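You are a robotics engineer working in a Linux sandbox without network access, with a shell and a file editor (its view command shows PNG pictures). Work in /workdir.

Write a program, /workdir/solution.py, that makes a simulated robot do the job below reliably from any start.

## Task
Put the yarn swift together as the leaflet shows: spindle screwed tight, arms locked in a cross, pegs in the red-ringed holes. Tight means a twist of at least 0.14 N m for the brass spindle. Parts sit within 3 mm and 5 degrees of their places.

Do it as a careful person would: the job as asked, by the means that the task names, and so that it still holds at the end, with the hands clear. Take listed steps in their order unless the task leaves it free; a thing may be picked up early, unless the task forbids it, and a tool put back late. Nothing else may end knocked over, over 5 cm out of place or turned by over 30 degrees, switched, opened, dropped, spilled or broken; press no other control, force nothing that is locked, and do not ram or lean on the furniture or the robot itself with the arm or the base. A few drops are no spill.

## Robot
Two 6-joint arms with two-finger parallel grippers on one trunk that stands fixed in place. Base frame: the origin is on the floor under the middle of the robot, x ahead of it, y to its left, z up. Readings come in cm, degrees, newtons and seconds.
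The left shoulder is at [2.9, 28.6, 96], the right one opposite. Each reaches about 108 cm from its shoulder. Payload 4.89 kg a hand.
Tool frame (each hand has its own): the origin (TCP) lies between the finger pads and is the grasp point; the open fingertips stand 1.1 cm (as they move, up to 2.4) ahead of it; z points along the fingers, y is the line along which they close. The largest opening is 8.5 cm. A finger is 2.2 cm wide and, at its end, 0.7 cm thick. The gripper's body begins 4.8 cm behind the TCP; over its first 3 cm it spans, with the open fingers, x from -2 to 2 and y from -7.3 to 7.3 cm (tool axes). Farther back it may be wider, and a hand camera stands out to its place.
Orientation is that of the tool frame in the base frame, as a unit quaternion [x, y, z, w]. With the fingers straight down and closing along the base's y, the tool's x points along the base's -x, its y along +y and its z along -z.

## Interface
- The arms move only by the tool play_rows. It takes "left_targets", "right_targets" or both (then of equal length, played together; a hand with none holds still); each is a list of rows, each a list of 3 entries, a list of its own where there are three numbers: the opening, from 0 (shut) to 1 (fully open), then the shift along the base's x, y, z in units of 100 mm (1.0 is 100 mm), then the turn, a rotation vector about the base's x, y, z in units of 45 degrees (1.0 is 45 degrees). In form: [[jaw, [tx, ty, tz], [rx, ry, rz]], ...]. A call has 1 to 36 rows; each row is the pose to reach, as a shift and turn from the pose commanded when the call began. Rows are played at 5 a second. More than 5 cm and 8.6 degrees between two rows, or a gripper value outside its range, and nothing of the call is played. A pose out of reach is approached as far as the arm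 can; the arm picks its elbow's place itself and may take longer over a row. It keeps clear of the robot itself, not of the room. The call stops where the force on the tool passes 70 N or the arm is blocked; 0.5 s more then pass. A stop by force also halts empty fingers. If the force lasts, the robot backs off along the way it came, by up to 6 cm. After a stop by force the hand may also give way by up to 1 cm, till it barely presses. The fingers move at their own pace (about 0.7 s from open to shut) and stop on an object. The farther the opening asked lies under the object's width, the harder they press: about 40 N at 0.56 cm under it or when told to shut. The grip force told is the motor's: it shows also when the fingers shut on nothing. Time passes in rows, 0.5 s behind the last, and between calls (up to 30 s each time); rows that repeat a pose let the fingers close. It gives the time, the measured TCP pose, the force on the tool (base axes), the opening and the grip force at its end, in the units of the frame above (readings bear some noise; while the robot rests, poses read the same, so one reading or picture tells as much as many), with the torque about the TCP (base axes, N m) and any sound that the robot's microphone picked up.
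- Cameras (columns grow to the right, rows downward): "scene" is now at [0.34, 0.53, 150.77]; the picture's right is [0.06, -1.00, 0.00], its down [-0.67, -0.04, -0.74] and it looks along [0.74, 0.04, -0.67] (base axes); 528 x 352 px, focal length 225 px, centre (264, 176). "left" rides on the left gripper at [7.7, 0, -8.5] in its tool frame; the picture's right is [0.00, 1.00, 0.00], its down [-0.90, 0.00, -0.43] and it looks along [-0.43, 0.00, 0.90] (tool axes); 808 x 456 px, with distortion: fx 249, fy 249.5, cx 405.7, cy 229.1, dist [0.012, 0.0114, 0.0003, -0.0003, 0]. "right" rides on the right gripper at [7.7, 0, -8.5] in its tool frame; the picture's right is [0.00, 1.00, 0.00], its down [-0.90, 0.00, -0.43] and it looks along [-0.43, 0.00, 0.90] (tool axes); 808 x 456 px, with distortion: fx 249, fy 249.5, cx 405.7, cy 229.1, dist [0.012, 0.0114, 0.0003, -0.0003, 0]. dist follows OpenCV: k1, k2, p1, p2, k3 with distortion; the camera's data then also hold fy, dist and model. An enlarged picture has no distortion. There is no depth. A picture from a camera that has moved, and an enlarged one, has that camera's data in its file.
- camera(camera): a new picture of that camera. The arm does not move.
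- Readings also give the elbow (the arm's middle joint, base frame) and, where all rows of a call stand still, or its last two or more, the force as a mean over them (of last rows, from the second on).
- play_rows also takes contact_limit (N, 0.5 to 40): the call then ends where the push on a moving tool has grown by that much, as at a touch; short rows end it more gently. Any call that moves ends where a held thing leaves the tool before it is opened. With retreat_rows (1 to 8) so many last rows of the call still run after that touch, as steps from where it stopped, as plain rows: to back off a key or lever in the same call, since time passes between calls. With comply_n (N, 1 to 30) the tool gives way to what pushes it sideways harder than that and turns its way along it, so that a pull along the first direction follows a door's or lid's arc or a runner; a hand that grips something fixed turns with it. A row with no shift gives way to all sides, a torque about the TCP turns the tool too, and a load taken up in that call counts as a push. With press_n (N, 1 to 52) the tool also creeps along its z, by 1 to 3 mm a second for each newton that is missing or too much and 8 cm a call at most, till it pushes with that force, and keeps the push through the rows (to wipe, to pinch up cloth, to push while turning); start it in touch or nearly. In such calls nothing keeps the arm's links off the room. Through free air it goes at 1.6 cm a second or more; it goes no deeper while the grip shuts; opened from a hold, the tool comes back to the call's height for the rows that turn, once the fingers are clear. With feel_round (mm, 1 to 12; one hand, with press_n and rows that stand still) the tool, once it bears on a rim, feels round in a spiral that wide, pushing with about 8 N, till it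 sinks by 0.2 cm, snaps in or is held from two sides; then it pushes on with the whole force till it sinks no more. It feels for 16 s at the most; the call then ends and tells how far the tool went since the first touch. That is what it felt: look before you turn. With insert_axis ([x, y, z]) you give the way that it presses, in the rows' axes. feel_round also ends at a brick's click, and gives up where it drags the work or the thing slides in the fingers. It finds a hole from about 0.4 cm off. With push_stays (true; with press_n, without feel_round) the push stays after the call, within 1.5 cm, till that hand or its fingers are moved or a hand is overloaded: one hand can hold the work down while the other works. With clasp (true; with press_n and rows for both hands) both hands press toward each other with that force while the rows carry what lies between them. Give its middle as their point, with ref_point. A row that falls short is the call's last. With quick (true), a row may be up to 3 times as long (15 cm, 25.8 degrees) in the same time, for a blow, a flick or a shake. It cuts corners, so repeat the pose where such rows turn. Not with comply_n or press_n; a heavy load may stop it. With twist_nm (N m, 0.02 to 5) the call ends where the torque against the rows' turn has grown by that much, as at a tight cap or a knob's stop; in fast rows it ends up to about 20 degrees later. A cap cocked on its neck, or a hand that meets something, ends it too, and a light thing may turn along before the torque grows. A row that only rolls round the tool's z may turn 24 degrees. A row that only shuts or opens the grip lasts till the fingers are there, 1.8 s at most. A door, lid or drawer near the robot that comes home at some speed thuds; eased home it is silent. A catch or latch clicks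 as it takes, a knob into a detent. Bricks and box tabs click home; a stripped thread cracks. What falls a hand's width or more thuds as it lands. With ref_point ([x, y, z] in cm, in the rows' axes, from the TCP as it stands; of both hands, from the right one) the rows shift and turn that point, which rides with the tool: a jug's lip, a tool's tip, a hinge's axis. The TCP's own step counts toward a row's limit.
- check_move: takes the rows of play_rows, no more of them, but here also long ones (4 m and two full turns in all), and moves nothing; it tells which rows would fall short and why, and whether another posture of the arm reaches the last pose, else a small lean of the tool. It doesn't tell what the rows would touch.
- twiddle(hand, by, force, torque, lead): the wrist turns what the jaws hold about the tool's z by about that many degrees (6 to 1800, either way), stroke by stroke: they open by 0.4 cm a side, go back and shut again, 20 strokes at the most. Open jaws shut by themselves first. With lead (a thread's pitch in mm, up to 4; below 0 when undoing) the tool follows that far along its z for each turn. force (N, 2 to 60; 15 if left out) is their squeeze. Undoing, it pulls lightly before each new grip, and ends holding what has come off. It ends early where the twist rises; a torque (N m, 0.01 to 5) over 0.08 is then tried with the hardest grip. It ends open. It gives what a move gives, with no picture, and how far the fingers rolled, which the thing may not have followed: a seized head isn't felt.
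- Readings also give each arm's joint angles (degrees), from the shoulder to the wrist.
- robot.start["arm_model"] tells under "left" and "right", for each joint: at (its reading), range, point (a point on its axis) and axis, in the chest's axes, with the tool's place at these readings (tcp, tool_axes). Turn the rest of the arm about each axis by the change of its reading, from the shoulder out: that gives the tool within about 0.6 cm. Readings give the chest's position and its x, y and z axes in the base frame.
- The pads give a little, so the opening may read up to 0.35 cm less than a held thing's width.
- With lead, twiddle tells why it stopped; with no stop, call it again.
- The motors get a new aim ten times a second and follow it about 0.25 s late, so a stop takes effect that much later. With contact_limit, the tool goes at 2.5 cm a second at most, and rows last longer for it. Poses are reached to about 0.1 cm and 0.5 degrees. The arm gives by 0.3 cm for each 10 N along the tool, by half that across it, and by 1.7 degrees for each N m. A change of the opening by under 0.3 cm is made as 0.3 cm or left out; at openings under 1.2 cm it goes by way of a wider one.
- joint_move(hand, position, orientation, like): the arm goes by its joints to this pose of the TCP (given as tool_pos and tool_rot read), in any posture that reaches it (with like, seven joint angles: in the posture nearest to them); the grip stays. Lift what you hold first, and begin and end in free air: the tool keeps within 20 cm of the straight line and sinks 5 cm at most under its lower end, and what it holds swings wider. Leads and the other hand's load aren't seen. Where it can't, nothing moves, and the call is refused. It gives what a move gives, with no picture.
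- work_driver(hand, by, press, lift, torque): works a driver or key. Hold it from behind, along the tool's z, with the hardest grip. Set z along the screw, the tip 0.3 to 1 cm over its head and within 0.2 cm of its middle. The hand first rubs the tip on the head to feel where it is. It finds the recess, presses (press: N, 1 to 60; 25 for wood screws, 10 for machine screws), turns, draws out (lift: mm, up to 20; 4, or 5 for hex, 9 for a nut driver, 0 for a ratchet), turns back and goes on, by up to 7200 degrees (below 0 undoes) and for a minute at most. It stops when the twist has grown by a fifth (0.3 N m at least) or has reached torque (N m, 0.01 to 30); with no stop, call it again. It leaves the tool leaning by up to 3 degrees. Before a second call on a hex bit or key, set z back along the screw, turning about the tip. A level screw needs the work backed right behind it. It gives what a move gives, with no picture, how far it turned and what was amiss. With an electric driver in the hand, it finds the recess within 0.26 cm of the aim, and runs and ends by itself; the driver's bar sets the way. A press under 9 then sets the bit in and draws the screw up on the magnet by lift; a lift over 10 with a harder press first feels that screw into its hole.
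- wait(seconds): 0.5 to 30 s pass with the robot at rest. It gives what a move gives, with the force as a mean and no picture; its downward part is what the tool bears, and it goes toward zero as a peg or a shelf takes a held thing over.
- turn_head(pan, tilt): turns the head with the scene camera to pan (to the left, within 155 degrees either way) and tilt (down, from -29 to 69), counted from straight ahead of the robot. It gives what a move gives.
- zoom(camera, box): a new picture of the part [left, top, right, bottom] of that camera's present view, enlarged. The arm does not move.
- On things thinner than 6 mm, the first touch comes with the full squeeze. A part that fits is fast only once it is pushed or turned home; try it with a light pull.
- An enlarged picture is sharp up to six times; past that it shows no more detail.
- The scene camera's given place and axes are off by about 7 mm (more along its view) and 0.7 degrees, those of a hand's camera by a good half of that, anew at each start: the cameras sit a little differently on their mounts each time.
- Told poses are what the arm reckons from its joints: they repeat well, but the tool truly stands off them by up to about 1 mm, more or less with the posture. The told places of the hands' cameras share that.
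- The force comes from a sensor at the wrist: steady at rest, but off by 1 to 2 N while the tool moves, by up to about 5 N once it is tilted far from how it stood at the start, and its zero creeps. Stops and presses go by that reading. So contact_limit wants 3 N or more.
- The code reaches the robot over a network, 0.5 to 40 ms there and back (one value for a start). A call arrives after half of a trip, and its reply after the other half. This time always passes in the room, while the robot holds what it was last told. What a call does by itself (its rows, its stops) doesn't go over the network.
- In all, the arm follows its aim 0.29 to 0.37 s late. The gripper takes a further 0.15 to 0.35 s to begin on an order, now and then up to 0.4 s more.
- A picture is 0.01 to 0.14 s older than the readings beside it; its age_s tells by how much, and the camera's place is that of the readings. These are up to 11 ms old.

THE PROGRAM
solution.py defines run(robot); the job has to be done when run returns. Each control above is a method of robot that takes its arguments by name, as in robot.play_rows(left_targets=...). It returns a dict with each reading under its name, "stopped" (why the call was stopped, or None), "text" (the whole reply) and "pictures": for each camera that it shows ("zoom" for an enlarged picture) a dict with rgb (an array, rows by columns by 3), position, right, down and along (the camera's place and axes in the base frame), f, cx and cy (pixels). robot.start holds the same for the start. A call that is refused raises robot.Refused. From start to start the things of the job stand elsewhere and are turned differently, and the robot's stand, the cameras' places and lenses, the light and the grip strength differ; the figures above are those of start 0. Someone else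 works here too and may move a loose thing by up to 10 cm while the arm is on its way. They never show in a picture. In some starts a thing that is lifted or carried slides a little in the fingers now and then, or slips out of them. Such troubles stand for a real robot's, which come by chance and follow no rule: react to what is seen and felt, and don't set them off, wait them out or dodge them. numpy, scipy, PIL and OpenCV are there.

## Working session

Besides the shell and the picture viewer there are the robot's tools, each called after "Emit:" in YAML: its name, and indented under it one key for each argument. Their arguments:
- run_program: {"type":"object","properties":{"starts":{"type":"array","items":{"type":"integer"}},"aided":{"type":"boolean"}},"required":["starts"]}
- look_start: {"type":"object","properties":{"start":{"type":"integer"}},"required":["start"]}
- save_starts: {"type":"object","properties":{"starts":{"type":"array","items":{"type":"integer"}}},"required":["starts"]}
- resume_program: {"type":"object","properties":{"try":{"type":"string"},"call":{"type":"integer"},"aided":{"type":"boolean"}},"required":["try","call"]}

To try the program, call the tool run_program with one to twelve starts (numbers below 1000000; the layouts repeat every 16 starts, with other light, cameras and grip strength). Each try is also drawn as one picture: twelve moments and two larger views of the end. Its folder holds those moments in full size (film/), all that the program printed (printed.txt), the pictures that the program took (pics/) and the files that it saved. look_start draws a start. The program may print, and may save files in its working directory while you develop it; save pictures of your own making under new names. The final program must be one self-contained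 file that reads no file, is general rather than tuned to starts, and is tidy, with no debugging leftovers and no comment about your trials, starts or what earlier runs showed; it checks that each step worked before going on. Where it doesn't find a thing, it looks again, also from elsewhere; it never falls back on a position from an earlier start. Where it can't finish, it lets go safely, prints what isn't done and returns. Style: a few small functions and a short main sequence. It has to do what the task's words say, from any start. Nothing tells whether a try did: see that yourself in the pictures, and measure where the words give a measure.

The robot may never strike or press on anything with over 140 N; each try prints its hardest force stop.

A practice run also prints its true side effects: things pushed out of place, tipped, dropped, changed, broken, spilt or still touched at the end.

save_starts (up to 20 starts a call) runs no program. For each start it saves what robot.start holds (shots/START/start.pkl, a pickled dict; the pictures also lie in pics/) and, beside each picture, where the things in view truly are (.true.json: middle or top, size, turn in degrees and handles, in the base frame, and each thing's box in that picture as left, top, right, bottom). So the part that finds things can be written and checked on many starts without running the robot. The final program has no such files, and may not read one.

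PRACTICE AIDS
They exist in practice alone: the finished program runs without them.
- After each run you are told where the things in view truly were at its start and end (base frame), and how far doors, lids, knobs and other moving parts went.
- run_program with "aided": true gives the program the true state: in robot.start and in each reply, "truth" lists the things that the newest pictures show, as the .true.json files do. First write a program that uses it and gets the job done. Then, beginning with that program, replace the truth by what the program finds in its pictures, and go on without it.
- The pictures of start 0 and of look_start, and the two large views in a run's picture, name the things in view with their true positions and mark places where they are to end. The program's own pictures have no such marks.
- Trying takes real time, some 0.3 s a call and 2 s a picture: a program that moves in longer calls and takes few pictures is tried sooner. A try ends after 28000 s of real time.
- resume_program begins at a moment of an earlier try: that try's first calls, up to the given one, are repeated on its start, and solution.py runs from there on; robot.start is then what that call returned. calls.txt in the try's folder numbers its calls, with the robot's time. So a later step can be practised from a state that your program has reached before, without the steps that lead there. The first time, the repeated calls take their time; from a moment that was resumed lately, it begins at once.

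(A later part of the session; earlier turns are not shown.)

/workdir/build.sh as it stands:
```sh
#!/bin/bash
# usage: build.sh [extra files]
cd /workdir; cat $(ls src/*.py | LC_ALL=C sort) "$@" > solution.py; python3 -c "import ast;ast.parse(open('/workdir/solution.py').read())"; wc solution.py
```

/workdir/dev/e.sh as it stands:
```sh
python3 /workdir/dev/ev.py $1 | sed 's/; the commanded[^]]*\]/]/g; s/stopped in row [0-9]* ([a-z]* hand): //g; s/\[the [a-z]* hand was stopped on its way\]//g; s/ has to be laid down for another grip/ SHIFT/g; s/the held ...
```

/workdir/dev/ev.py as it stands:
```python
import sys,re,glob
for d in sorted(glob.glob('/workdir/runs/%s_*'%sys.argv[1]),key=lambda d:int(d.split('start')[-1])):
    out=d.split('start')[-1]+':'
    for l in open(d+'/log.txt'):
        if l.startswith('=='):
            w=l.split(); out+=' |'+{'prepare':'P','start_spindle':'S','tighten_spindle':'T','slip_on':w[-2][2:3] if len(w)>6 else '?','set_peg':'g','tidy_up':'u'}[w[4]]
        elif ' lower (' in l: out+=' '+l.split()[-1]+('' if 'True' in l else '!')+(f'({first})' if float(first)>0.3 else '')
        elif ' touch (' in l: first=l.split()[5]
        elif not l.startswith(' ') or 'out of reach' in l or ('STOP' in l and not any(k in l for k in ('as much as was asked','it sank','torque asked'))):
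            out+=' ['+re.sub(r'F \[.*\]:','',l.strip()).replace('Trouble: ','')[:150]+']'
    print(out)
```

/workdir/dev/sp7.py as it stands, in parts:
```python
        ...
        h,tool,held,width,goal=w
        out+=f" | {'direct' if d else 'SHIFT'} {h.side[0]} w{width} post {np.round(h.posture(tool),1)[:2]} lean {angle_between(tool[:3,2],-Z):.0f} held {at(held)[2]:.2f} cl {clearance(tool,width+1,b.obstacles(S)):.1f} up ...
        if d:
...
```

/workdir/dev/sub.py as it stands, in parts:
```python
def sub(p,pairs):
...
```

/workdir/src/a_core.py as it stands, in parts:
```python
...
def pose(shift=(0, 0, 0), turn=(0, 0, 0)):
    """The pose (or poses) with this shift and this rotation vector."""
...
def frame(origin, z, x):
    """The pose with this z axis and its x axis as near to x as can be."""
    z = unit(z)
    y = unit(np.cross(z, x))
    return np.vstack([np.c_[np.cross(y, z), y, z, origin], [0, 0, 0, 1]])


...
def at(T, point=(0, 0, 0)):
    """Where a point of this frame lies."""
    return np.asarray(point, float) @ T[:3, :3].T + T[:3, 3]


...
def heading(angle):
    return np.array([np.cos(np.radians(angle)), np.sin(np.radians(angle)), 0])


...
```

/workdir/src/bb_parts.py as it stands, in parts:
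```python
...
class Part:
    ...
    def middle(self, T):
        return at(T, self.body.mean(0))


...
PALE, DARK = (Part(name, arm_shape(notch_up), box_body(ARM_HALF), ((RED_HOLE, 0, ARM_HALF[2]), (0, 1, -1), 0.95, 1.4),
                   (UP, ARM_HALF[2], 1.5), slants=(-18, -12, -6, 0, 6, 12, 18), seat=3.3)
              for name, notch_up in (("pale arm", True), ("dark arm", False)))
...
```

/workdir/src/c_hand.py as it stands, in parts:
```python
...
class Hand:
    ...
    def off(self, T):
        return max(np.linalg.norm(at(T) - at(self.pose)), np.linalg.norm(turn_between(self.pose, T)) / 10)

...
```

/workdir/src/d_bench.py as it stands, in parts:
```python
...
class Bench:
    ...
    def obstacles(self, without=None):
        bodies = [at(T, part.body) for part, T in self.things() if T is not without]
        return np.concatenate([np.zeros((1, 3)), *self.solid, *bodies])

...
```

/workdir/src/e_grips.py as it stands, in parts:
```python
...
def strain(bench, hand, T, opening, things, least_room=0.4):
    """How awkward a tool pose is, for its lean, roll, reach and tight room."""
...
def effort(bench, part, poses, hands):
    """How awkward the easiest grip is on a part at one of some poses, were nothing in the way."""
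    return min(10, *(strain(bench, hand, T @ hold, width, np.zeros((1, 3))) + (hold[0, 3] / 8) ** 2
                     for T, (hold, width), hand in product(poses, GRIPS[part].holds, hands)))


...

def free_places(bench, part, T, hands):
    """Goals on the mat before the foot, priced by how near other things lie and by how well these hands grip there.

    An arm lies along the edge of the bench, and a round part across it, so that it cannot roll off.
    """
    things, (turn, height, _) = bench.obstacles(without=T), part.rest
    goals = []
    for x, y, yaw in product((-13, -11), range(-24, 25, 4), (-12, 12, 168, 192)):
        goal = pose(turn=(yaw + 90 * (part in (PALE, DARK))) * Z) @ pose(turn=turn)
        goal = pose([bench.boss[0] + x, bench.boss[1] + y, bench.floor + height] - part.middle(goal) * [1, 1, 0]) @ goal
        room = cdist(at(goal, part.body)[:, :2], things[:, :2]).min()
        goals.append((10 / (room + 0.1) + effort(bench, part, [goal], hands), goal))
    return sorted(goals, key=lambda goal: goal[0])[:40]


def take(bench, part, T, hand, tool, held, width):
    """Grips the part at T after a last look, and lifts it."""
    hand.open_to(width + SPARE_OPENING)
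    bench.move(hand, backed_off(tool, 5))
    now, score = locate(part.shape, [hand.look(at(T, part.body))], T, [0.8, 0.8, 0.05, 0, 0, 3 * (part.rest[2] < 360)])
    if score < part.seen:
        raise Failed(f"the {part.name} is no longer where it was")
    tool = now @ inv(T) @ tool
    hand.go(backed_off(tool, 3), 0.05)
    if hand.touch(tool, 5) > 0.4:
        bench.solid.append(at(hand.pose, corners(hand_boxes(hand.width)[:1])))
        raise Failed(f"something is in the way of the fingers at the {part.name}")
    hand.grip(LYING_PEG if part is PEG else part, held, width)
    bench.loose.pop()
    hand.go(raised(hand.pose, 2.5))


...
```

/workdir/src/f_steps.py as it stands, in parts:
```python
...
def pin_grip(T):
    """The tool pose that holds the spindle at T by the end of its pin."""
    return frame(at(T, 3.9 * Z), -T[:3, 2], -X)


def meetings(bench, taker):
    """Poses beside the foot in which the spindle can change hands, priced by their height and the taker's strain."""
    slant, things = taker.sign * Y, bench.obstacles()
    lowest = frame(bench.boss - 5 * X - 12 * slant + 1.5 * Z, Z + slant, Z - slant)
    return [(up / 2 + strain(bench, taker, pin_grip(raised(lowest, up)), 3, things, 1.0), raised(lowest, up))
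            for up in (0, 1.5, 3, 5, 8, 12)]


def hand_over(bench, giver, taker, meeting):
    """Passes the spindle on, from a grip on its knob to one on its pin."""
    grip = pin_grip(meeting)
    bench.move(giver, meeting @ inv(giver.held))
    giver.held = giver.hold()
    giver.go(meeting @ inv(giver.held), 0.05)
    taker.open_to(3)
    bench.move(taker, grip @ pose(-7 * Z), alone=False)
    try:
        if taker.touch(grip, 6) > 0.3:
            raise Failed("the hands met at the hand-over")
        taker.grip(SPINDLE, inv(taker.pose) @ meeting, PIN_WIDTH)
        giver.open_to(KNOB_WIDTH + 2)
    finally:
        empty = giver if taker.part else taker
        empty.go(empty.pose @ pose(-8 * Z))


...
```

```bash
cd /workdir && python3 - <<'E'
import sys; sys.path.insert(0,'/workdir/dev')
from sub import sub
sub('e_grips.py',[
(('def free_places(','def take('),'''def free_places(bench, part, T, hands):
    """Goals on the mat before the foot, priced by how near other things lie and by how well these hands grip there.

    An arm lies best along the edge of the bench, and a round part across it, so that it cannot roll off.
    """
    things, (turn, height, _) = bench.obstacles(without=T), part.rest
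    goals = []
    for yaw in range(15, 360, 30):
        lying, row = pose(turn=yaw * Z) @ pose(turn=turn), []
        risk = 30 * heading(yaw)[0] ** 2 if part in (PALE, DARK) else 4 * heading(yaw)[1] ** 2
        for x, y in product(bench.boss[0] - [13, 11], bench.boss[1] + np.arange(-24, 25, 4)):
            goal = pose([x, y, bench.floor + height] - part.middle(lying) * [1, 1, 0]) @ lying
            room = cdist(at(goal, part.body)[:, :2], things[:, :2]).min()
            row.append((risk + 10 / (room + 0.1) + effort(bench, part, [goal], hands), goal))
        goals += sorted(row, key=lambda goal: goal[0])[:5]
    return goals


'''),
])
sub('f_steps.py',[
(('def meetings(','def hand_over('),'''def meetings(bench, taker):
    """Poses by the foot in which the spindle can change hands; best low, and far from the edge of the bench."""
    slant, things, goals = taker.sign * Y, bench.obstacles(), []
    for (back, aside), up in product(((5, 12), (11, 6), (12, 0)), (1.5, 3, 5, 8, 12)):
        T = frame(bench.boss - back * X - aside * slant + up * Z, Z + slant, Z - slant)
        goals.append((up / 2 + back / 4 + strain(bench, taker, pin_grip(T), 3, things, 1.0), T))
    return goals


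'''),
])
E
cd dev && sed -i 's/up {goal\[2,3\]-75.1:.1f}/at {(at(goal)-b.boss).round(1)}/' sp7.py && python3 sp7.py
```

```text
0 S [ 82.8 -22. ] -59 | direct r w2.8 post [11.1 61. ] lean 10 held 1.30 cl 1.0 at [ -5.  -12.    1.5] cl 3.7 taker cl 3.2 [ 16. -19.  97.] 0.0s
1 S [ 72.6 -20.3] 49 | direct r w2.8 post [ 17.  -39.7] lean 12 held 1.41 cl 4.9 at [ -5.  -12.    1.5] cl 3.8 taker cl 3.2 [ 11. -28.  96.] 0.0s
2 S [ 79.7 -19.4] 134 | SHIFT r w0.9 post [  28.9 -121.4] lean 31 held 2.14 cl 0.4 at [-13.9 -11.8  -1.6] cl 5.6 to [-13.9 -11.8  -1.6] -15 | direct r w2.8 post [16.2 33.2] lean 12 held 1.29 cl 6.0 at [ -5.  -12.    1.5] cl 3.7 taker cl 3.2 [ 18. -14.  98.] 1.3s
3 S [ 79.6 -15.5] -49 | direct r w2.8 post [11.8 55.3] lean 12 held 1.33 cl 3.4 at [ -5.  -12.    1.5] cl 3.8 taker cl 3.2 [ 13. -24.  97.] 0.0s
4 S [ 82.3 -13.9] -113 | direct r w2.8 post [ 13.7 120.9] lean 13 held 1.44 cl 0.4 at [ -5.  -12.    1.5] cl 3.8 taker cl 3.2 [ 18. -14.  98.] 0.0s
5 S [ 83.8 -25.6] 24 | direct r w2.8 post [  7.  -22.1] lean 13 held 1.47 cl 3.1 at [ -5.  -12.    1.5] cl 3.9 taker cl 3.2 [ 16. -19.  97.] 0.0s
6 S [ 72.2 -29.7] 86 | direct r w2.8 post [ 23.3 -82.7] lean 12 held 1.33 cl 1.7 at [ -5.  -12.    1.5] cl 3.8 taker cl 3.2 [ 13. -24.  97.] 0.0s
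7 S [75.8 -7.8] 104 | direct r w2.8 post [ 15.4 -83.6] lean 13 held 1.46 cl 4.2 at [ -5.  -12.    1.5] cl 3.9 taker cl 3.2 [ 18. -14.  98.] 0.0s
8 S [ 87.9 -28. ] 177 | SHIFT r w0.9 post [12.8  2. ] lean 5 held 1.60 cl 4.5 at [-12.1 -12.2  -1.6] cl 7.7 to [-12.1 -12.2  -1.6] 165 | direct r w2.8 post [  27.6 -150.9] lean 12 held 1.29 cl 6.1 at [ -5.  -12.    1.5] cl 3.7 taker cl 3.2 [ 13. -24.  97.] 1.4s
9 S [ 77.4 -23.3] -83 | direct l w2.8 post [ 1.2 50.4] lean 13 held 1.51 cl 0.6 at [-12.   0.   3.] cl 3.5 taker cl 5.7 [ 21.   8. 100.] 0.0s
10 S [ 85. -16.] 39 | direct r w2.8 post [  5.  -26.1] lean 12 held 1.45 cl 2.7 at [ -5.  -12.    1.5] cl 3.9 taker cl 3.2 [ 18. -14.  98.] 0.0s
11 S [87.2 -3. ] -11 | direct r w2.8 post [ 2.6 27.5] lean 1 held 1.10 cl 0.8 at [ -5.  -12.    1.5] cl 0.9 taker cl 3.2 [ 13. -13.  98.] 0.0s
12 S [81.3  3.5] -123 | SHIFT l w0.9 post [  9.1 103.2] lean 2 held 1.60 cl 3.7 at [-13.9 -11.8  -1.6] cl 5.8 to [-13.9 -11.8  -1.6] -15 | direct r w2.8 post [13.6 36.7] lean 12 held 1.29 cl 6.0 at [ -5.  -12.    1.5] cl 3.7 taker cl 3.2 [19. -9. 98.] 1.2s
13 S [87.6 -6.6] -112 | direct r w2.8 post [  8.5 124.3] lean 13 held 1.44 cl 0.7 at [ -5.  -12.    1.5] cl 3.8 taker cl 3.2 [19. -9. 98.] 0.0s
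14 S [78.3 -9.5] 70 | direct r w2.8 post [  9.3 -51.7] lean 12 held 1.29 cl 4.0 at [ -5.  -12.    1.5] cl 3.7 taker cl 3.2 [ 16. -19.  97.] 0.0s
15 S [ 72.5 -21.4] -15 | direct r w2.8 post [17.8 19.6] lean 12 held 1.35 cl 1.5 at [ -5.  -12.    1.5] cl 3.8 taker cl 3.2 [ 16. -19.  97.] 0.0s
```

```bash
cd /workdir && sed -i 's|goals.append((up / 2 + back / 4 + strain|goals.append((up / 3 + back / 5 + strain|' src/f_steps.py && (cd dev && python3 sp7.py | sed -n '10p;12p') && ./build.sh dev/log.py
```

```text
9 S [ 77.4 -23.3] -83 | direct l w2.8 post [ 1.2 50.4] lean 13 held 1.51 cl 0.6 at [-12.   0.   3.] cl 3.5 taker cl 5.7 [ 21.   8. 100.] 0.0s
11 S [87.2 -3. ] -11 | direct r w2.8 post [ 2.6 27.5] lean 1 held 1.10 cl 0.8 at [ -5. -12.   3.] cl 2.4 taker cl 4.6 [ 13. -13.  99.] 0.0s
 1295  8315 64164 solution.py
```

Emit:
run_program:
  starts: [76,77,78,79,82,84,88,89,90,91,74,63]

```text
start 76: the program ran to its end; ended at 1083 s after 400 calls; force stops 0; side effects: none; picture: runs/028_start76/film.png
truly, at the start (base frame, cm): bearing ring middle [77.5, -18.5, 76.3], turned -90.0 degrees; pale swift arm middle [94.6, 44.3, 76.0], turned -90.0 degrees; dark swift arm middle [92.7, -9.5, 76.0], turned -92.0 degrees; yarn peg middle [76.5, 48.0, 80.3], turned -90.0 degrees; yarn peg middle [76.5, 43.2, 80.3], turned -90.0 degrees; yarn peg middle [76.5, 38.4, 80.3], turned -90.0 degrees; yarn peg middle [76.5, 33.6, 80.3], turned -90.0 degrees; brass spindle middle [80.5, 2.2, 76.5], turned -127.0 degrees; swift foot middle [81.5, 13.0, 76.6], turned -90.0 degrees; yarn swift project board middle [81.5, 13.0, 75.4], turned -90.0 degrees
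truly, at the end (base frame, cm): bearing ring middle [81.4, 13.0, 80.1], turned 180.0 degrees; pale swift arm middle [81.5, 13.0, 81.4], turned -170.0 degrees; dark swift arm middle [81.5, 13.0, 81.4], turned -80.0 degrees; yarn peg middle [79.4, 25.3, 85.8], turned -170.0 degrees; yarn peg middle [69.1, 10.8, 85.8], turned -126.0 degrees; yarn peg middle [83.6, 0.7, 85.8], turned -173.0 degrees; yarn peg middle [93.8, 15.1, 85.8], turned -37.0 degrees; brass spindle middle [81.5, 13.0, 80.4], turned 7.0 degrees
Trouble: the spindle has to be laid down for another grip

start 77: the program ran to its end; ended at 943 s after 363 calls; force stops 0; side effects: none; picture: runs/028_start77/film.png
truly, at the start (base frame, cm): bearing ring middle [77.5, -18.5, 76.3], turned -90.0 degrees; pale swift arm middle [89.3, 42.4, 76.0], turned -86.0 degrees; dark swift arm middle [92.7, -9.5, 76.0], turned -92.0 degrees; yarn peg middle [76.5, 48.0, 80.3], turned -90.0 degrees; yarn peg middle [76.5, 43.2, 80.3], turned -90.0 degrees; yarn peg middle [76.5, 38.4, 80.3], turned -90.0 degrees; yarn peg middle [76.5, 33.6, 80.3], turned -90.0 degrees; brass spindle middle [87.1, -8.0, 76.5], turned -140.0 degrees
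truly, at the end (base frame, cm): bearing ring middle [81.6, 13.0, 80.1], turned 176.0 degrees; pale swift arm middle [81.6, 13.0, 81.4], turned -169.0 degrees; dark swift arm middle [81.5, 13.0, 81.4], turned -79.0 degrees; yarn peg middle [69.3, 10.7, 85.8], turned -124.0 degrees; yarn peg middle [79.3, 25.3, 85.8], turned -166.0 degrees; yarn peg middle [83.8, 0.7, 85.8], turned 175.0 degrees; yarn peg middle [93.8, 15.3, 85.8], turned -38.0 degrees; brass spindle middle [81.5, 13.0, 80.4], turned 56.0 degrees

start 78: the program ran to its end; ended at 1007 s after 405 calls; force stops 0; side effects: none; picture: runs/028_start78/film.png
truly, at the start (base frame, cm): bearing ring middle [77.5, -28.5, 76.3], turned -90.0 degrees; pale swift arm middle [83.3, 30.2, 76.0], turned 88.0 degrees; dark swift arm middle [92.7, -19.5, 76.0], turned -92.0 degrees; yarn peg middle [76.5, 38.0, 80.3], turned -90.0 degrees; yarn peg middle [76.5, 33.2, 80.3], turned -90.0 degrees; yarn peg middle [76.5, 28.4, 80.3], turned -90.0 degrees; yarn peg middle [76.5, 23.6, 80.3], turned -90.0 degrees; brass spindle middle [78.8, -8.1, 76.5], turned 60.0 degrees; swift foot middle [81.5, 3.0, 76.6], turned -90.0 degrees; yarn swift project board middle [81.5, 3.0, 75.4], turned -90.0 degrees
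truly, at the end (base frame, cm): bearing ring middle [81.5, 3.0, 80.1], turned -88.0 degrees; pale swift arm middle [81.5, 2.9, 81.4], turned -90.0 degrees; dark swift arm middle [81.5, 2.9, 81.4], turned 179.0 degrees; yarn peg middle [81.4, 15.4, 85.8], turned -109.0 degrees; yarn peg middle [81.5, -9.6, 85.8], turned 164.0 degrees; yarn peg middle [69.0, 3.1, 85.8], turned -100.0 degrees; yarn peg middle [94.0, 2.8, 85.8], turned -176.0 degrees; brass spindle middle [81.5, 3.0, 80.4], turned 43.0 degrees

start 79: the program ran to its end; ended at 902 s after 356 calls; force stops 0; side effects: none; picture: runs/028_start79/film.png
truly, at the start (base frame, cm): bearing ring middle [77.5, -28.5, 76.3], turned -90.0 degrees; pale swift arm middle [90.3, 34.1, 76.0], turned -64.0 degrees; dark swift arm middle [87.4, -26.6, 76.0], turned -87.0 degrees; yarn peg middle [76.5, 38.0, 80.3], turned -90.0 degrees; yarn peg middle [76.5, 33.2, 80.3], turned -90.0 degrees; yarn peg middle [76.5, 28.4, 80.3], turned -90.0 degrees; yarn peg middle [76.5, 23.6, 80.3], turned -90.0 degrees; brass spindle middle [73.9, -21.8, 76.5], turned 11.0 degrees; swift foot middle [81.5, 3.0, 76.6], turned -90.0 degrees; yarn swift project board middle [81.5, 3.0, 75.4], turned -90.0 degrees
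truly, at the end (base frame, cm): bearing ring middle [81.5, 3.0, 80.1], turned -62.0 degrees; pale swift arm middle [81.5, 3.0, 81.4], turned 20.0 degrees; dark swift arm middle [81.5, 3.0, 81.4], turned -70.0 degrees; yarn peg middle [69.7, -1.2, 85.8], turned -119.0 degrees; yarn peg middle [85.7, -8.7, 85.8], turned 166.0 degrees; yarn peg middle [77.3, 14.8, 85.8], turned -103.0 degrees; yarn peg middle [93.2, 7.2, 85.8], turned -177.0 degrees; brass spindle middle [81.5, 3.0, 80.4], turned 48.0 degrees

start 82: the program ran to its end; ended at 1045 s after 407 calls; force stops 0; side effects: none; picture: runs/028_start82/film.png
truly, at the start (base frame, cm): bearing ring middle [77.5, -23.5, 76.3], turned -90.0 degrees; pale swift arm middle [92.7, 30.5, 76.0], turned -88.0 degrees; dark swift arm middle [92.7, -14.5, 76.0], turned -92.0 degrees; yarn peg middle [76.5, 43.0, 80.3], turned -90.0 degrees; yarn peg middle [76.5, 38.2, 80.3], turned -90.0 degrees; yarn peg middle [76.5, 33.4, 80.3], turned -90.0 degrees; yarn peg middle [76.5, 28.6, 80.3], turned -90.0 degrees; brass spindle middle [78.6, -18.2, 76.7], turned -114.0 degrees; swift foot middle [81.5, 8.0, 76.6], turned -90.0 degrees; yarn swift project board middle [81.5, 8.0, 75.4], turned -90.0 degrees
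truly, at the end (base frame, cm): bearing ring middle [81.5, 8.0, 80.1], turned -56.0 degrees; pale swift arm middle [81.5, 8.0, 81.4], turned -160.0 degrees; dark swift arm middle [81.5, 8.0, 81.4], turned -70.0 degrees; yarn peg middle [69.8, 3.7, 85.8], turned -131.0 degrees; yarn peg middle [77.2, 19.7, 85.8], turned -174.0 degrees; yarn peg middle [93.2, 12.3, 85.8], turned -175.0 degrees; yarn peg middle [85.8, -3.8, 85.8], turned -178.0 degrees; brass spindle middle [81.5, 8.0, 80.4], turned 55.0 degrees
Trouble: the spindle has to be laid down for another grip

start 84: the program ran to its end; ended at 940 s after 357 calls; force stops 0; side effects: none; picture: runs/028_start84/film.png
truly, at the start (base frame, cm): bearing ring middle [77.5, -23.5, 76.3], turned -90.0 degrees; pale swift arm middle [90.5, 40.4, 76.0], turned 112.0 degrees; dark swift arm middle [92.7, -14.5, 76.0], turned -92.0 degrees; yarn peg middle [76.5, 43.0, 80.3], turned -90.0 degrees; yarn peg middle [76.5, 38.2, 80.3], turned -90.0 degrees; yarn peg middle [76.5, 33.4, 80.3], turned -90.0 degrees; yarn peg middle [76.5, 28.6, 80.3], turned -90.0 degrees; brass spindle middle [81.8, -15.4, 76.5], turned -124.0 degrees
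truly, at the end (base frame, cm): bearing ring middle [81.5, 8.0, 80.1], turned -43.0 degrees; pale swift arm middle [81.5, 8.0, 81.4], turned -159.0 degrees; dark swift arm middle [81.5, 8.0, 81.4], turned -69.0 degrees; yarn peg middle [69.8, 3.6, 85.8], turned -132.0 degrees; yarn peg middle [77.1, 19.7, 85.8], turned -162.0 degrees; yarn peg middle [85.9, -3.6, 85.8], turned -174.0 degrees; yarn peg middle [93.2, 12.4, 85.8], turned -174.0 degrees; brass spindle middle [81.5, 8.0, 80.4], turned 42.0 degrees

start 88: the program ran to its end; ended at 1034 s after 399 calls; force stops 0; side effects: none; picture: runs/028_start88/film.png
truly, at the start (base frame, cm): bearing ring middle [77.5, -33.5, 76.3], turned -90.0 degrees; pale swift arm middle [82.5, 34.4, 76.0], turned -86.0 degrees; dark swift arm middle [92.7, -24.5, 76.0], turned -92.0 degrees; yarn peg middle [76.5, 33.0, 80.3], turned -90.0 degrees; yarn peg middle [76.5, 28.2, 80.3], turned -90.0 degrees; yarn peg middle [76.5, 23.4, 80.3], turned -90.0 degrees; yarn peg middle [76.5, 18.6, 80.3], turned -90.0 degrees; brass spindle middle [86.4, -27.9, 76.5], turned 159.0 degrees; swift foot middle [81.5, -2.0, 76.6], turned -90.0 degrees; yarn swift project board middle [81.5, -2.0, 75.4], turned -90.0 degrees
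truly, at the end (base frame, cm): bearing ring middle [81.5, -2.0, 80.1], turned -92.0 degrees; pale swift arm middle [81.5, -2.0, 81.4], turned -89.0 degrees; dark swift arm middle [81.5, -2.0, 81.4], turned 0.0 degrees; yarn peg middle [81.7, -14.5, 85.8], turned -43.0 degrees; yarn peg middle [81.4, 10.5, 85.8], turned -46.0 degrees; yarn peg middle [69.0, -1.9, 85.8], turned -105.0 degrees; yarn peg middle [94.0, -2.1, 85.8], turned -134.0 degrees; brass spindle middle [81.5, -2.0, 80.4], turned 87.0 degrees
Trouble: the spindle has to be laid down for another grip

start 89: the program ran to its end; ended at 931 s after 360 calls; force stops 0; side effects: none; picture: runs/028_start89/film.png
truly, at the start (base frame, cm): bearing ring middle [82.5, -33.5, 76.3], turned -90.0 degrees; pale swift arm middle [94.7, 29.8, 76.0], turned -112.0 degrees; dark swift arm middle [97.7, -24.5, 76.0], turned -92.0 degrees; yarn peg middle [81.5, 33.0, 80.3], turned -90.0 degrees; yarn peg middle [81.5, 28.2, 80.3], turned -90.0 degrees; yarn peg middle [81.5, 23.4, 80.3], turned -90.0 degrees; yarn peg middle [81.5, 18.6, 80.3], turned -90.0 degrees; brass spindle middle [77.6, -24.7, 76.5], turned -47.0 degrees
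truly, at the end (base frame, cm): bearing ring middle [86.4, -2.0, 80.1], turned -90.0 degrees; pale swift arm middle [86.5, -2.0, 81.4], turned 20.0 degrees; dark swift arm middle [86.5, -2.0, 81.4], turned -69.0 degrees; yarn peg middle [82.1, 9.7, 85.8], turned -115.0 degrees; yarn peg middle [74.8, -6.4, 85.8], turned -177.0 degrees; yarn peg middle [98.2, 2.3, 85.8], turned -147.0 degrees; yarn peg middle [90.9, -13.7, 85.8], turned -144.0 degrees; brass spindle middle [86.5, -2.0, 80.4], turned -111.0 degrees

start 90: the program ran to its end; ended at 909 s after 349 calls; force stops 0; side effects: none; picture: runs/028_start90/film.png
truly, at the start (base frame, cm): bearing ring middle [77.5, -23.5, 76.3], turned -90.0 degrees; pale swift arm middle [94.1, 37.5, 76.0], turned -99.0 degrees; dark swift arm middle [92.7, -14.5, 76.0], turned -92.0 degrees; yarn peg middle [76.5, 43.0, 80.3], turned -90.0 degrees; yarn peg middle [76.5, 38.2, 80.3], turned -90.0 degrees; yarn peg middle [76.5, 33.4, 80.3], turned -90.0 degrees; yarn peg middle [76.5, 28.6, 80.3], turned -90.0 degrees; brass spindle middle [86.2, -15.0, 76.5], turned 63.0 degrees; swift foot middle [81.5, 8.0, 76.6], turned -90.0 degrees; yarn swift project board middle [81.5, 8.0, 75.4], turned -90.0 degrees
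truly, at the end (base frame, cm): bearing ring middle [81.5, 8.0, 80.1], turned -59.0 degrees; pale swift arm middle [81.5, 8.0, 81.4], turned -160.0 degrees; dark swift arm middle [81.5, 8.0, 81.4], turned -70.0 degrees; yarn peg middle [69.8, 3.7, 85.8], turned -131.0 degrees; yarn peg middle [77.2, 19.8, 85.8], turned -163.0 degrees; yarn peg middle [85.8, -3.7, 85.8], turned 173.0 degrees; yarn peg middle [93.2, 12.4, 85.8], turned -163.0 degrees; brass spindle middle [81.5, 8.0, 80.4], turned 41.0 degrees

start 91: the program ran to its end; ended at 953 s after 371 calls; force stops 0; side effects: none; picture: runs/028_start91/film.png
truly, at the start (base frame, cm): bearing ring middle [82.5, -23.5, 76.3], turned -90.0 degrees; pale swift arm middle [94.6, 40.3, 76.0], turned -71.0 degrees; dark swift arm middle [97.7, -14.5, 76.0], turned -92.0 degrees; yarn peg middle [81.5, 43.0, 80.3], turned -90.0 degrees; yarn peg middle [81.5, 38.2, 80.3], turned -90.0 degrees; yarn peg middle [81.5, 33.4, 80.3], turned -90.0 degrees; yarn peg middle [81.5, 28.6, 80.3], turned -90.0 degrees; brass spindle middle [88.7, -3.3, 76.5], turned -3.0 degrees; swift foot middle [86.5, 8.0, 76.6], turned -90.0 degrees; yarn swift project board middle [86.5, 8.0, 75.4], turned -90.0 degrees
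truly, at the end (base frame, cm): bearing ring middle [86.5, 8.0, 80.1], turned 149.0 degrees; pale swift arm middle [86.5, 8.0, 81.4], turned -90.0 degrees; dark swift arm middle [86.5, 8.0, 81.4], turned -180.0 degrees; yarn peg middle [74.0, 8.0, 85.8], turned -123.0 degrees; yarn peg middle [86.4, 20.5, 85.8], turned -153.0 degrees; yarn peg middle [86.5, -4.5, 85.8], turned 173.0 degrees; yarn peg middle [99.0, 8.0, 85.8], turned -167.0 degrees; brass spindle middle [86.5, 8.0, 80.4], turned 49.0 degrees

start 74: the program ran to its end; ended at 924 s after 354 calls; force stops 0; side effects: none; picture: runs/028_start74/film.png
truly, at the start (base frame, cm): bearing ring middle [77.5, -23.5, 76.3], turned -90.0 degrees; pale swift arm middle [94.1, 37.5, 76.0], turned -99.0 degrees; dark swift arm middle [92.7, -14.5, 76.0], turned -92.0 degrees; yarn peg middle [76.5, 43.0, 80.3], turned -90.0 degrees; yarn peg middle [76.5, 38.2, 80.3], turned -90.0 degrees; yarn peg middle [76.5, 33.4, 80.3], turned -90.0 degrees; yarn peg middle [76.5, 28.6, 80.3], turned -90.0 degrees; brass spindle middle [86.2, -15.0, 76.5], turned 63.0 degrees
truly, at the end (base frame, cm): bearing ring middle [81.5, 8.0, 80.1], turned -44.0 degrees; pale swift arm middle [81.5, 8.0, 81.4], turned -160.0 degrees; dark swift arm middle [81.4, 8.0, 81.4], turned -70.0 degrees; yarn peg middle [69.7, 3.7, 85.8], turned -132.0 degrees; yarn peg middle [77.2, 19.8, 85.8], turned -173.0 degrees; yarn peg middle [85.7, -3.8, 85.8], turned -178.0 degrees; yarn peg middle [93.3, 12.2, 85.8], turned -163.0 degrees; brass spindle middle [81.5, 8.0, 80.4], turned 37.0 degrees

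start 63: the program ran to its end; ended at 1097 s after 420 calls; force stops 0; side effects: none; picture: runs/028_start63/film.png
truly, at the start (base frame, cm): bearing ring middle [77.5, -28.5, 76.3], turned -90.0 degrees; pale swift arm middle [90.3, 34.1, 76.0], turned -64.0 degrees; dark swift arm middle [87.4, -26.6, 76.0], turned -87.0 degrees; yarn peg middle [76.5, 38.0, 80.3], turned -90.0 degrees; yarn peg middle [76.5, 33.2, 80.3], turned -90.0 degrees; yarn peg middle [76.5, 28.4, 80.3], turned -90.0 degrees; yarn peg middle [76.5, 23.6, 80.3], turned -90.0 degrees; brass spindle middle [73.9, -21.8, 76.5], turned 11.0 degrees; swift foot middle [81.5, 3.0, 76.6], turned -90.0 degrees; yarn swift project board middle [81.5, 3.0, 75.4], turned -90.0 degrees
truly, at the end (base frame, cm): bearing ring middle [81.5, 3.0, 80.1], turned -92.0 degrees; pale swift arm middle [81.5, 3.0, 81.4], turned 19.0 degrees; dark swift arm middle [81.5, 3.0, 81.4], turned -71.0 degrees; yarn peg middle [93.3, 7.1, 85.8], turned -105.0 degrees; yarn peg middle [85.6, -8.8, 85.8], turned -116.0 degrees; yarn peg middle [77.4, 14.8, 85.8], turned -106.0 degrees; yarn peg middle [69.7, -1.2, 85.8], turned -44.0 degrees; brass spindle middle [81.5, 3.0, 80.4], turned 50.0 degrees
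Trouble: the dark arm slipped out
Trouble: the dark arm slipped out
```

```bash
cd /workdir && sh dev/e.sh 028; grep -v "^  #" runs/028_start63/log.txt | sed -n 5,16p | cut -c1-260;  grep -n "slipped" -B3 -A5 runs/028_start63/log.txt | cut -c1-240
```

```text
63: |P |S 0.07 |T |b 0.12 |p 0.12(3.01) |d [t607.7 right STOP at [ 87.6  -31.09  88.81] w 0.0  LOST] [the dark arm slipped out] |u |P |d [t693.4 right STOP at [ 87.57 -31.1   88.69] w 0.0  LOST] [the dark arm slipped out] |u |P |d 0.06 |g 0.03 |g -0.01 |g -0.01 |g 0.09 |u
74: |P |S 0.01 |T |b 0.17(3.73) |p 0.12 |d 0.09(2.06) |g 0.05 |g 0.04 |g 0.08 |g -0.07 |u
76: |P |S [the spindle SHIFT] |u 1.46!(1.46) |P |S 0.13 |T |b 0.10 |p 0.08 |d 0.06 |g -0.00 |g -0.02 |g -0.02 |g 0.02 |u
77: |P |S 0.09 |T |b 0.08(3.67) |p 0.07 |d 0.06(0.92) |g 0.05 |g 0.03 |g 0.04 |g -0.00 |u
78: |P |S 0.13 |T |b 0.16(3.75) |p 0.11 |d 0.92!(2.09) 0.85!(1.82) 0.85!(1.91) -0.05(0.87) |g -0.02 |g 0.05 |g -0.01(0.40) |g 0.07 |u
79: |P |S 0.02 |T |b 0.06 |p 0.08 |d 0.02 |g 0.07 |g 0.09(0.58) |g 0.07 |g -0.05 |u
82: |P |S [the spindle SHIFT] |u 1.54!(1.57) |P |S 0.04 |T |b 0.23 |p 0.13 |d 0.84!(1.00) 0.09(2.12) |g -0.03 |g -0.04 |g -0.01 |g -0.02(0.66) |u
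84: |P |S 0.04 |T |b 0.16(3.74) |p -0.00(2.89) |d 0.12(1.00) |g -0.04 |g 0.01 |g 0.01 |g 0.09(0.62) |u
88: |P |S [the spindle SHIFT] |u 1.51!(1.51) |P |S -0.01 |T |b 0.10 |p 0.02 |d 0.10 |g -0.00 |g -0.01 |g 0.02 |g 0.05 |u
89: |P |S 0.03 |T |b 0.07 |p 0.09 |d 0.06 |g 0.00 |g -0.03 |g 0.09 |g 0.02 |u
90: |P |S 0.13 |T |b 0.06 |p 0.05 |d 0.02 |g 0.06 |g 0.07(0.44) |g -0.02 |g 0.04 |u
91: |P |S 0.07 |T |b 0.10 |p 0.13 |d 1.54!(1.88) 0.06(1.87) |g 0.05 |g -0.03 |g -0.01 |g -0.04 |u
== t137.9 cpu 52 start_spindle []
  t172.8 plan (0.0s): spindle right tool [ 72.64 -21.32  77.82] z [-0.22 -0.02 -0.97] posture [ 17.12  21.27 103.64] held [-0.1   0.    1.48] clear 1.5 width 2.8 goal [76.51 -8.96 79.47] yaw -90 posture [ 19.75 -84.67 100.44] clear 3.9
  t186.0 touch (0.0s): right short 0.03 at [ 72.64 -21.28  77.82] miss [-0.    0.03 -0.01]
  t188.1 grip (0.0s): right spindle width 2.77
  t216.6 touch (0.0s): left short 0.07 at [76.55 -6.16 82.19] miss [ 0.04  0.05 -0.04]
  t218.8 grip (0.0s): left spindle width 0.89
  t246.1 left STOP at [81.48  3.04 83.47] w 0.89 F [-0.4, 0.4, 1.6] T [-0.19, -0.1, -0.02]: stopped in row 15 (left hand): the force on the tool changed by as much as was asked; the commanded pose now lies on the row's line, as far along as t
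  t246.1 touch (0.0s): left short 0.07 at [81.48  3.04 83.47] miss [0.   0.01 0.07]
  t246.1 lower (0.0s): left True rest 0.07
  t256.6 left STOP at [81.47  3.   83.37] w 0.89 F [-0.2, -0.1, 0.0] T [0.04, 0.08, -0.01]: stopped in row 6 (left hand): the force on the tool changed by as much as was asked; the commanded pose now lies on the row's line, as far along as th
== t260.0 cpu 56 tighten_spindle []
  t284.0 touch (0.0s): left short 0.07 at [81.42  3.09 81.38] miss [-0.05  0.05  0.  ]
83-  #47 t604.4 hold DARK score 0.62 at [ 87.36 -26.6   78.3 ] moved [0.02 0.01 0.01] turned [-0.    0.78 -0.27] pics [60]
84-  #48 t604.4 hold DARK score 0.62 at [ 87.36 -26.6   78.3 ] moved [-0.02  0.01  1.68] turned [0.04 0.8  0.27] pics [60]
85-  t607.7 right STOP at [ 87.6  -31.09  88.81] w 0.0 F [-0.7, -0.5, -0.3] T [0.07, -0.09, 0.0]: stopped in row 9 (right hand): the held thing left the tool; the commanded pose is now the measured one
86:Trouble: the dark arm slipped out
87-== t607.7 cpu 71 tidy_up []
88-== t616.4 cpu 72 prepare []
89-  #49 t642.3 follow_foot PALE score 0.67 at [81.45  3.06 81.28] moved [-0.06  0.03  0.01] turned [ 0.    0.   -0.32] pics [61, 62, 63, 64, 65, 66]
90-  t642.3 survey (24.5s): boss [81.51  3.03 77.97] dark arm[ 87.31 -26.6   75.89] block[ 77.39 -19.99  75.65] peg[76.48 23.65 76.77] peg[76.5  33.24 76.77] peg[76.48 38.06 76.74] peg[76.51 28.44 76.79]
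91-== t642.3 cpu 96 slip_on ['dark arm']
--
98-  #53 t690.1 hold DARK score 0.62 at [ 87.36 -26.61  78.35] moved [ 0.02  0.01 -0.03] turned [-0.01  0.61 -0.01] pics [70]
99-  #54 t690.1 hold DARK score 0.62 at [ 87.36 -26.61  78.34] moved [-0.02  0.01  1.72] turned [0.03 0.68 0.02] pics [70]
100-  t693.4 right STOP at [ 87.57 -31.1   88.69] w 0.0 F [-1.1, -0.2, -0.3] T [0.01, -0.14, 0.0]: stopped in row 9 (right hand): the held thing left the tool; the commanded pose is now the measured one
101:Trouble: the dark arm slipped out
102-== t693.4 cpu 99 tidy_up []
103-== t702.1 cpu 99 prepare []
104-  #55 t728.4 follow_foot PALE score 0.67 at [81.45  3.06 81.29] moved [-0.06  0.02  0.02] turned [0.   0.   0.02] pics [71, 72, 73, 74, 75, 76]
105-  t728.4 survey (25.9s): boss [81.51  3.03 77.97] dark arm[ 87.34 -26.62  75.92] block[ 77.41 -19.98  75.68] peg[76.51 33.26 76.69] peg[76.49 38.07 76.67] peg[76.48 23.66 76.74] peg[76.52 28.44 76.74]
106-== t728.4 cpu 124 slip_on ['dark arm']
```

```bash
cd /workdir && awk '/slip_on \[.dark/,/set_peg/' runs/028_start78/log.txt | cut -c1-200 | sed 's/: stopped in row.*//' 
```

```text
== t572.8 cpu 72 slip_on ['dark arm']
  #44 t591.3 inspect DARK score 0.71 at [ 92.68 -19.5   76.1 ] moved [ 0.   -0.02  0.02] turned [0.11 1.   0.03] pics [57, 58]
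  t591.3 plan (0.1s): dark arm right tool [ 92.5 -24.   77.7] z [ 0.01 -0.   -1.  ] posture [  4.42  95.1  101.78] held [4.5 0.  1.6] clear 6.5 width 3.2 goal [81.6   3.   81.41] yaw -0 posture [   7.
  #45 t599.4 take DARK score 0.73 at [ 92.74 -19.46  76.11] moved [0.06 0.04 0.01] turned [ 0.   -0.   -0.01] pics [59]
  t605.9 touch (0.0s): right short 0.02 at [ 92.56 -23.95  77.69] miss [ 0.    0.   -0.02]
  t607.8 grip (0.0s): right dark arm width 3.2
  #46 t609.4 hold DARK score 0.62 at [ 92.8  -19.46  78.49] moved [0.   0.03 0.07] turned [0.02 0.44 0.21] pics [60]
  #47 t609.4 hold DARK score 0.62 at [ 92.8  -19.46  78.48] moved [-0.    0.03  0.08] turned [0.02 0.71 0.23] pics [60]
  #48 t609.4 hold DARK score 0.62 at [ 92.8  -19.46  78.47] moved [-0.    0.03  1.61] turned [ 0.    0.77 -0.23] pics [60]
  #49 t632.7 hold DARK score 0.52 at [81.64 -1.45 85.47] moved [-0.02 -0.02  0.01] turned [-0.01  0.26 -0.01] pics [61]
  #50 t632.7 hold DARK score 0.52 at [81.64 -1.45 85.46] moved [-0.02 -0.02  0.02] turned [-0.01  0.35 -0.01] pics [61]
  #51 t632.7 hold DARK score 0.52 at [81.64 -1.45 85.45] moved [ 0.02 -0.02  1.67] turned [-0.01  0.51  0.  ] pics [61]
  #52 t632.7 aim_at_pin PALE score 0.64 at [81.58  2.96 81.47] moved [-0.02 -0.04  0.06] turned [0.   0.   0.03] pics [62]
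  t640.1 right STOP at [77.12  2.97 85.13] w 3.2 F [-0.1, -0.4, -0.6] T [0.05, 0.04, -0.01]
  t640.1 touch (0.0s): right short 2.09 at [77.12  2.97 85.13] miss [-0.    0.    2.09]
  t642.6 right STOP at [77.1   2.99 84.04] w 3.2 F [-0.9, -0.6, 0.1] T [0.07, -0.06, -0.02]
  t644.0 right STOP at [77.06  3.02 84.1 ] w 3.2 F [-0.4, -0.8, -0.7] T [0.12, 0.0, -0.02]
  t645.4 right STOP at [77.12  3.02 83.96] w 3.2 F [-0.7, -0.3, 0.0] T [0.02, -0.09, -0.04]
  t645.4 lower (0.0s): right False rest 0.92
  #53 t647.0 hold DARK score 0.48 at [81.55  3.02 85.31] moved [0.01 0.02 0.09] turned [-0.02  0.28  0.11] pics [63]
  #54 t647.0 hold DARK score 0.48 at [81.55  3.02 85.3 ] moved [0.02 0.02 0.1 ] turned [-0.02  0.55  0.13] pics [63]
  #55 t647.0 hold DARK score 0.48 at [81.55  3.02 85.29] moved [-0.02  0.02  1.59] turned [ 0.04  0.67 -0.13] pics [63]
  #56 t653.1 hold DARK score 0.51 at [81.51  7.41 85.5 ] moved [-0.03  0.   -0.03] turned [-0.01  0.3  -0.03] pics [64]
  #57 t653.1 hold DARK score 0.51 at [81.51  7.41 85.5 ] moved [-0.03  0.   -0.03] turned [-0.01  0.33 -0.03] pics [64]
  #58 t653.1 hold DARK score 0.51 at [81.51  7.41 85.49] moved [0.03 0.   1.72] turned [0.01 0.4  0.03] pics [64]
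  #59 t653.1 aim_at_pin PALE score 0.65 at [81.54  2.98 81.47] moved [-0.04  0.02  0.06] turned [0.  0.  0.2] pics [65]
  t660.7 right STOP at [77.12  3.03 84.97] w 3.2 F [0.0, 0.0, -0.8] T [0.0, 0.05, -0.02]
  t660.7 touch (0.0s): right short 1.82 at [77.12  3.03 84.97] miss [0.01 0.04 1.82]
  t663.2 right STOP at [77.11  3.02 84.08] w 3.2 F [0.1, -0.8, 0.9] T [0.12, -0.01, -0.02]
  t664.6 right STOP at [77.11  3.03 84.04] w 3.2 F [-0.7, -0.9, 0.8] T [0.1, -0.02, -0.04]
  t665.9 right STOP at [77.12  3.03 84.  ] w 3.2 F [-0.3, -0.9, 1.0] T [0.11, -0.04, -0.03]
  t665.9 lower (0.0s): right False rest 0.85
  #60 t667.5 hold DARK score 0.50 at [81.63  3.06 85.4 ] moved [ 0.04 -0.02  0.04] turned [-0.02  0.02 -0.13] pics [66]
  #61 t667.5 hold DARK score 0.50 at [81.63  3.06 85.4 ] moved [ 0.04 -0.02  0.04] turned [-0.02  0.08 -0.13] pics [66]
  #62 t667.5 hold DARK score 0.49 at [81.63  3.06 85.38] moved [-0.04 -0.02  1.64] turned [-0.01  0.33  0.12] pics [66]
  #63 t673.6 hold DARK score 0.50 at [81.45  7.55 85.42] moved [-0.03 -0.01 -0.02] turned [-0.01 -0.09  0.03] pics [67]
  #64 t673.6 hold DARK score 0.50 at [81.45  7.55 85.43] moved [-0.03 -0.01 -0.03] turned [-0.01 -0.16  0.03] pics [67]
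  #65 t673.6 hold DARK score 0.51 at [81.45  7.55 85.41] moved [ 0.03 -0.01  1.71] turned [-0.01  0.09 -0.03] pics [67]
  #66 t673.6 aim_at_pin PALE score 0.65 at [81.54  2.97 81.48] moved [ 0.   -0.01  0.07] turned [ 0.    0.   -0.23] pics [68]
  t681.2 right STOP at [77.13  3.   85.07] w 3.2 F [-1.9, 0.7, -0.8] T [-0.07, 0.04, 0.0]
  t681.2 touch (0.0s): right short 1.91 at [77.13  3.   85.07] miss [-0.06  0.03  1.91]
  t682.9 right STOP at [77.16  3.04 84.86] w 3.2 F [-1.3, 0.1, -0.4] T [-0.01, 0.0, -0.02]
  t685.0 right STOP at [77.14  3.01 84.07] w 3.2 F [-0.7, 0.0, 0.6] T [0.05, -0.07, 0.01]
  t686.4 right STOP at [77.1   3.03 84.01] w 3.2 F [-0.1, -0.5, 0.0] T [0.06, -0.03, -0.01]
  t686.4 lower (0.0s): right False rest 0.85
  #67 t688.1 hold DARK score 0.49 at [81.57  3.01 85.43] moved [0.01 0.04 0.  ] turned [-0.02  0.09  0.12] pics [69]
  #68 t688.1 hold DARK score 0.49 at [81.57  3.02 85.43] moved [0.01 0.04 0.  ] turned [-0.02  0.09  0.13] pics [69]
  #69 t688.1 hold DARK score 0.49 at [81.57  3.01 85.42] moved [-0.01  0.04  1.68] turned [ 0.07  0.32 -0.13] pics [69]
  #70 t694.1 hold DARK score 0.50 at [81.53  7.59 85.4 ] moved [-0.03 -0.05 -0.02] turned [-0.01 -0.08 -0.13] pics [70]
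  #71 t694.1 hold DARK score 0.50 at [81.53  7.59 85.4 ] moved [-0.03 -0.05 -0.02] turned [-0.01 -0.1  -0.13] pics [70]
  #72 t694.1 hold DARK score 0.50 at [81.53  7.59 85.39] moved [ 0.03 -0.05  1.71] turned [-0.04  0.06  0.13] pics [70]
  #73 t694.1 aim_at_pin PALE score 0.65 at [81.56  2.97 81.47] moved [ 0.02 -0.    0.06] turned [0.   0.   0.13] pics [71]
  t702.3 right STOP at [77.07  2.95 84.01] w 3.2 F [-0.4, 0.2, 1.1] T [-0.03, -0.04, 0.0]
  t702.3 touch (0.0s): right short 0.87 at [77.07  2.95 84.01] miss [ 0.01 -0.    0.87]
  t703.6 right STOP at [77.05  2.95 83.97] w 3.2 F [-0.2, 1.0, 0.8] T [-0.14, -0.02, 0.0]
  t705.0 right STOP at [77.05  2.98 84.03] w 3.2 F [-0.4, -0.5, -0.7] T [0.08, -0.02, -0.04]
  t707.3 lower (0.0s): right True rest -0.05
  #74 t707.3 hold DARK score 0.51 at [81.26  2.98 81.65] moved [-0.26  0.   -0.28] turned [-0.03  1.55 -0.2 ] pics [72]
  #75 t707.3 hold DARK score 0.52 at [81.19  2.98 81.64] moved [-0.33  0.   -0.27] turned [-0.01 -2.35  0.26] pics [72]
  #76 t707.3 hold DARK score 0.50 at [81.24  2.98 81.64] moved [0.29 0.   1.97] turned [0.04 0.2  0.11] pics [72]
  #77 t724.4 inspect DARK score 0.67 at [81.53  2.99 81.49] moved [-0.03  0.02  0.08] turned [ 1.14 -0.06 -0.12] pics [73, 74]
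== t724.4 cpu 86 set_peg []
```

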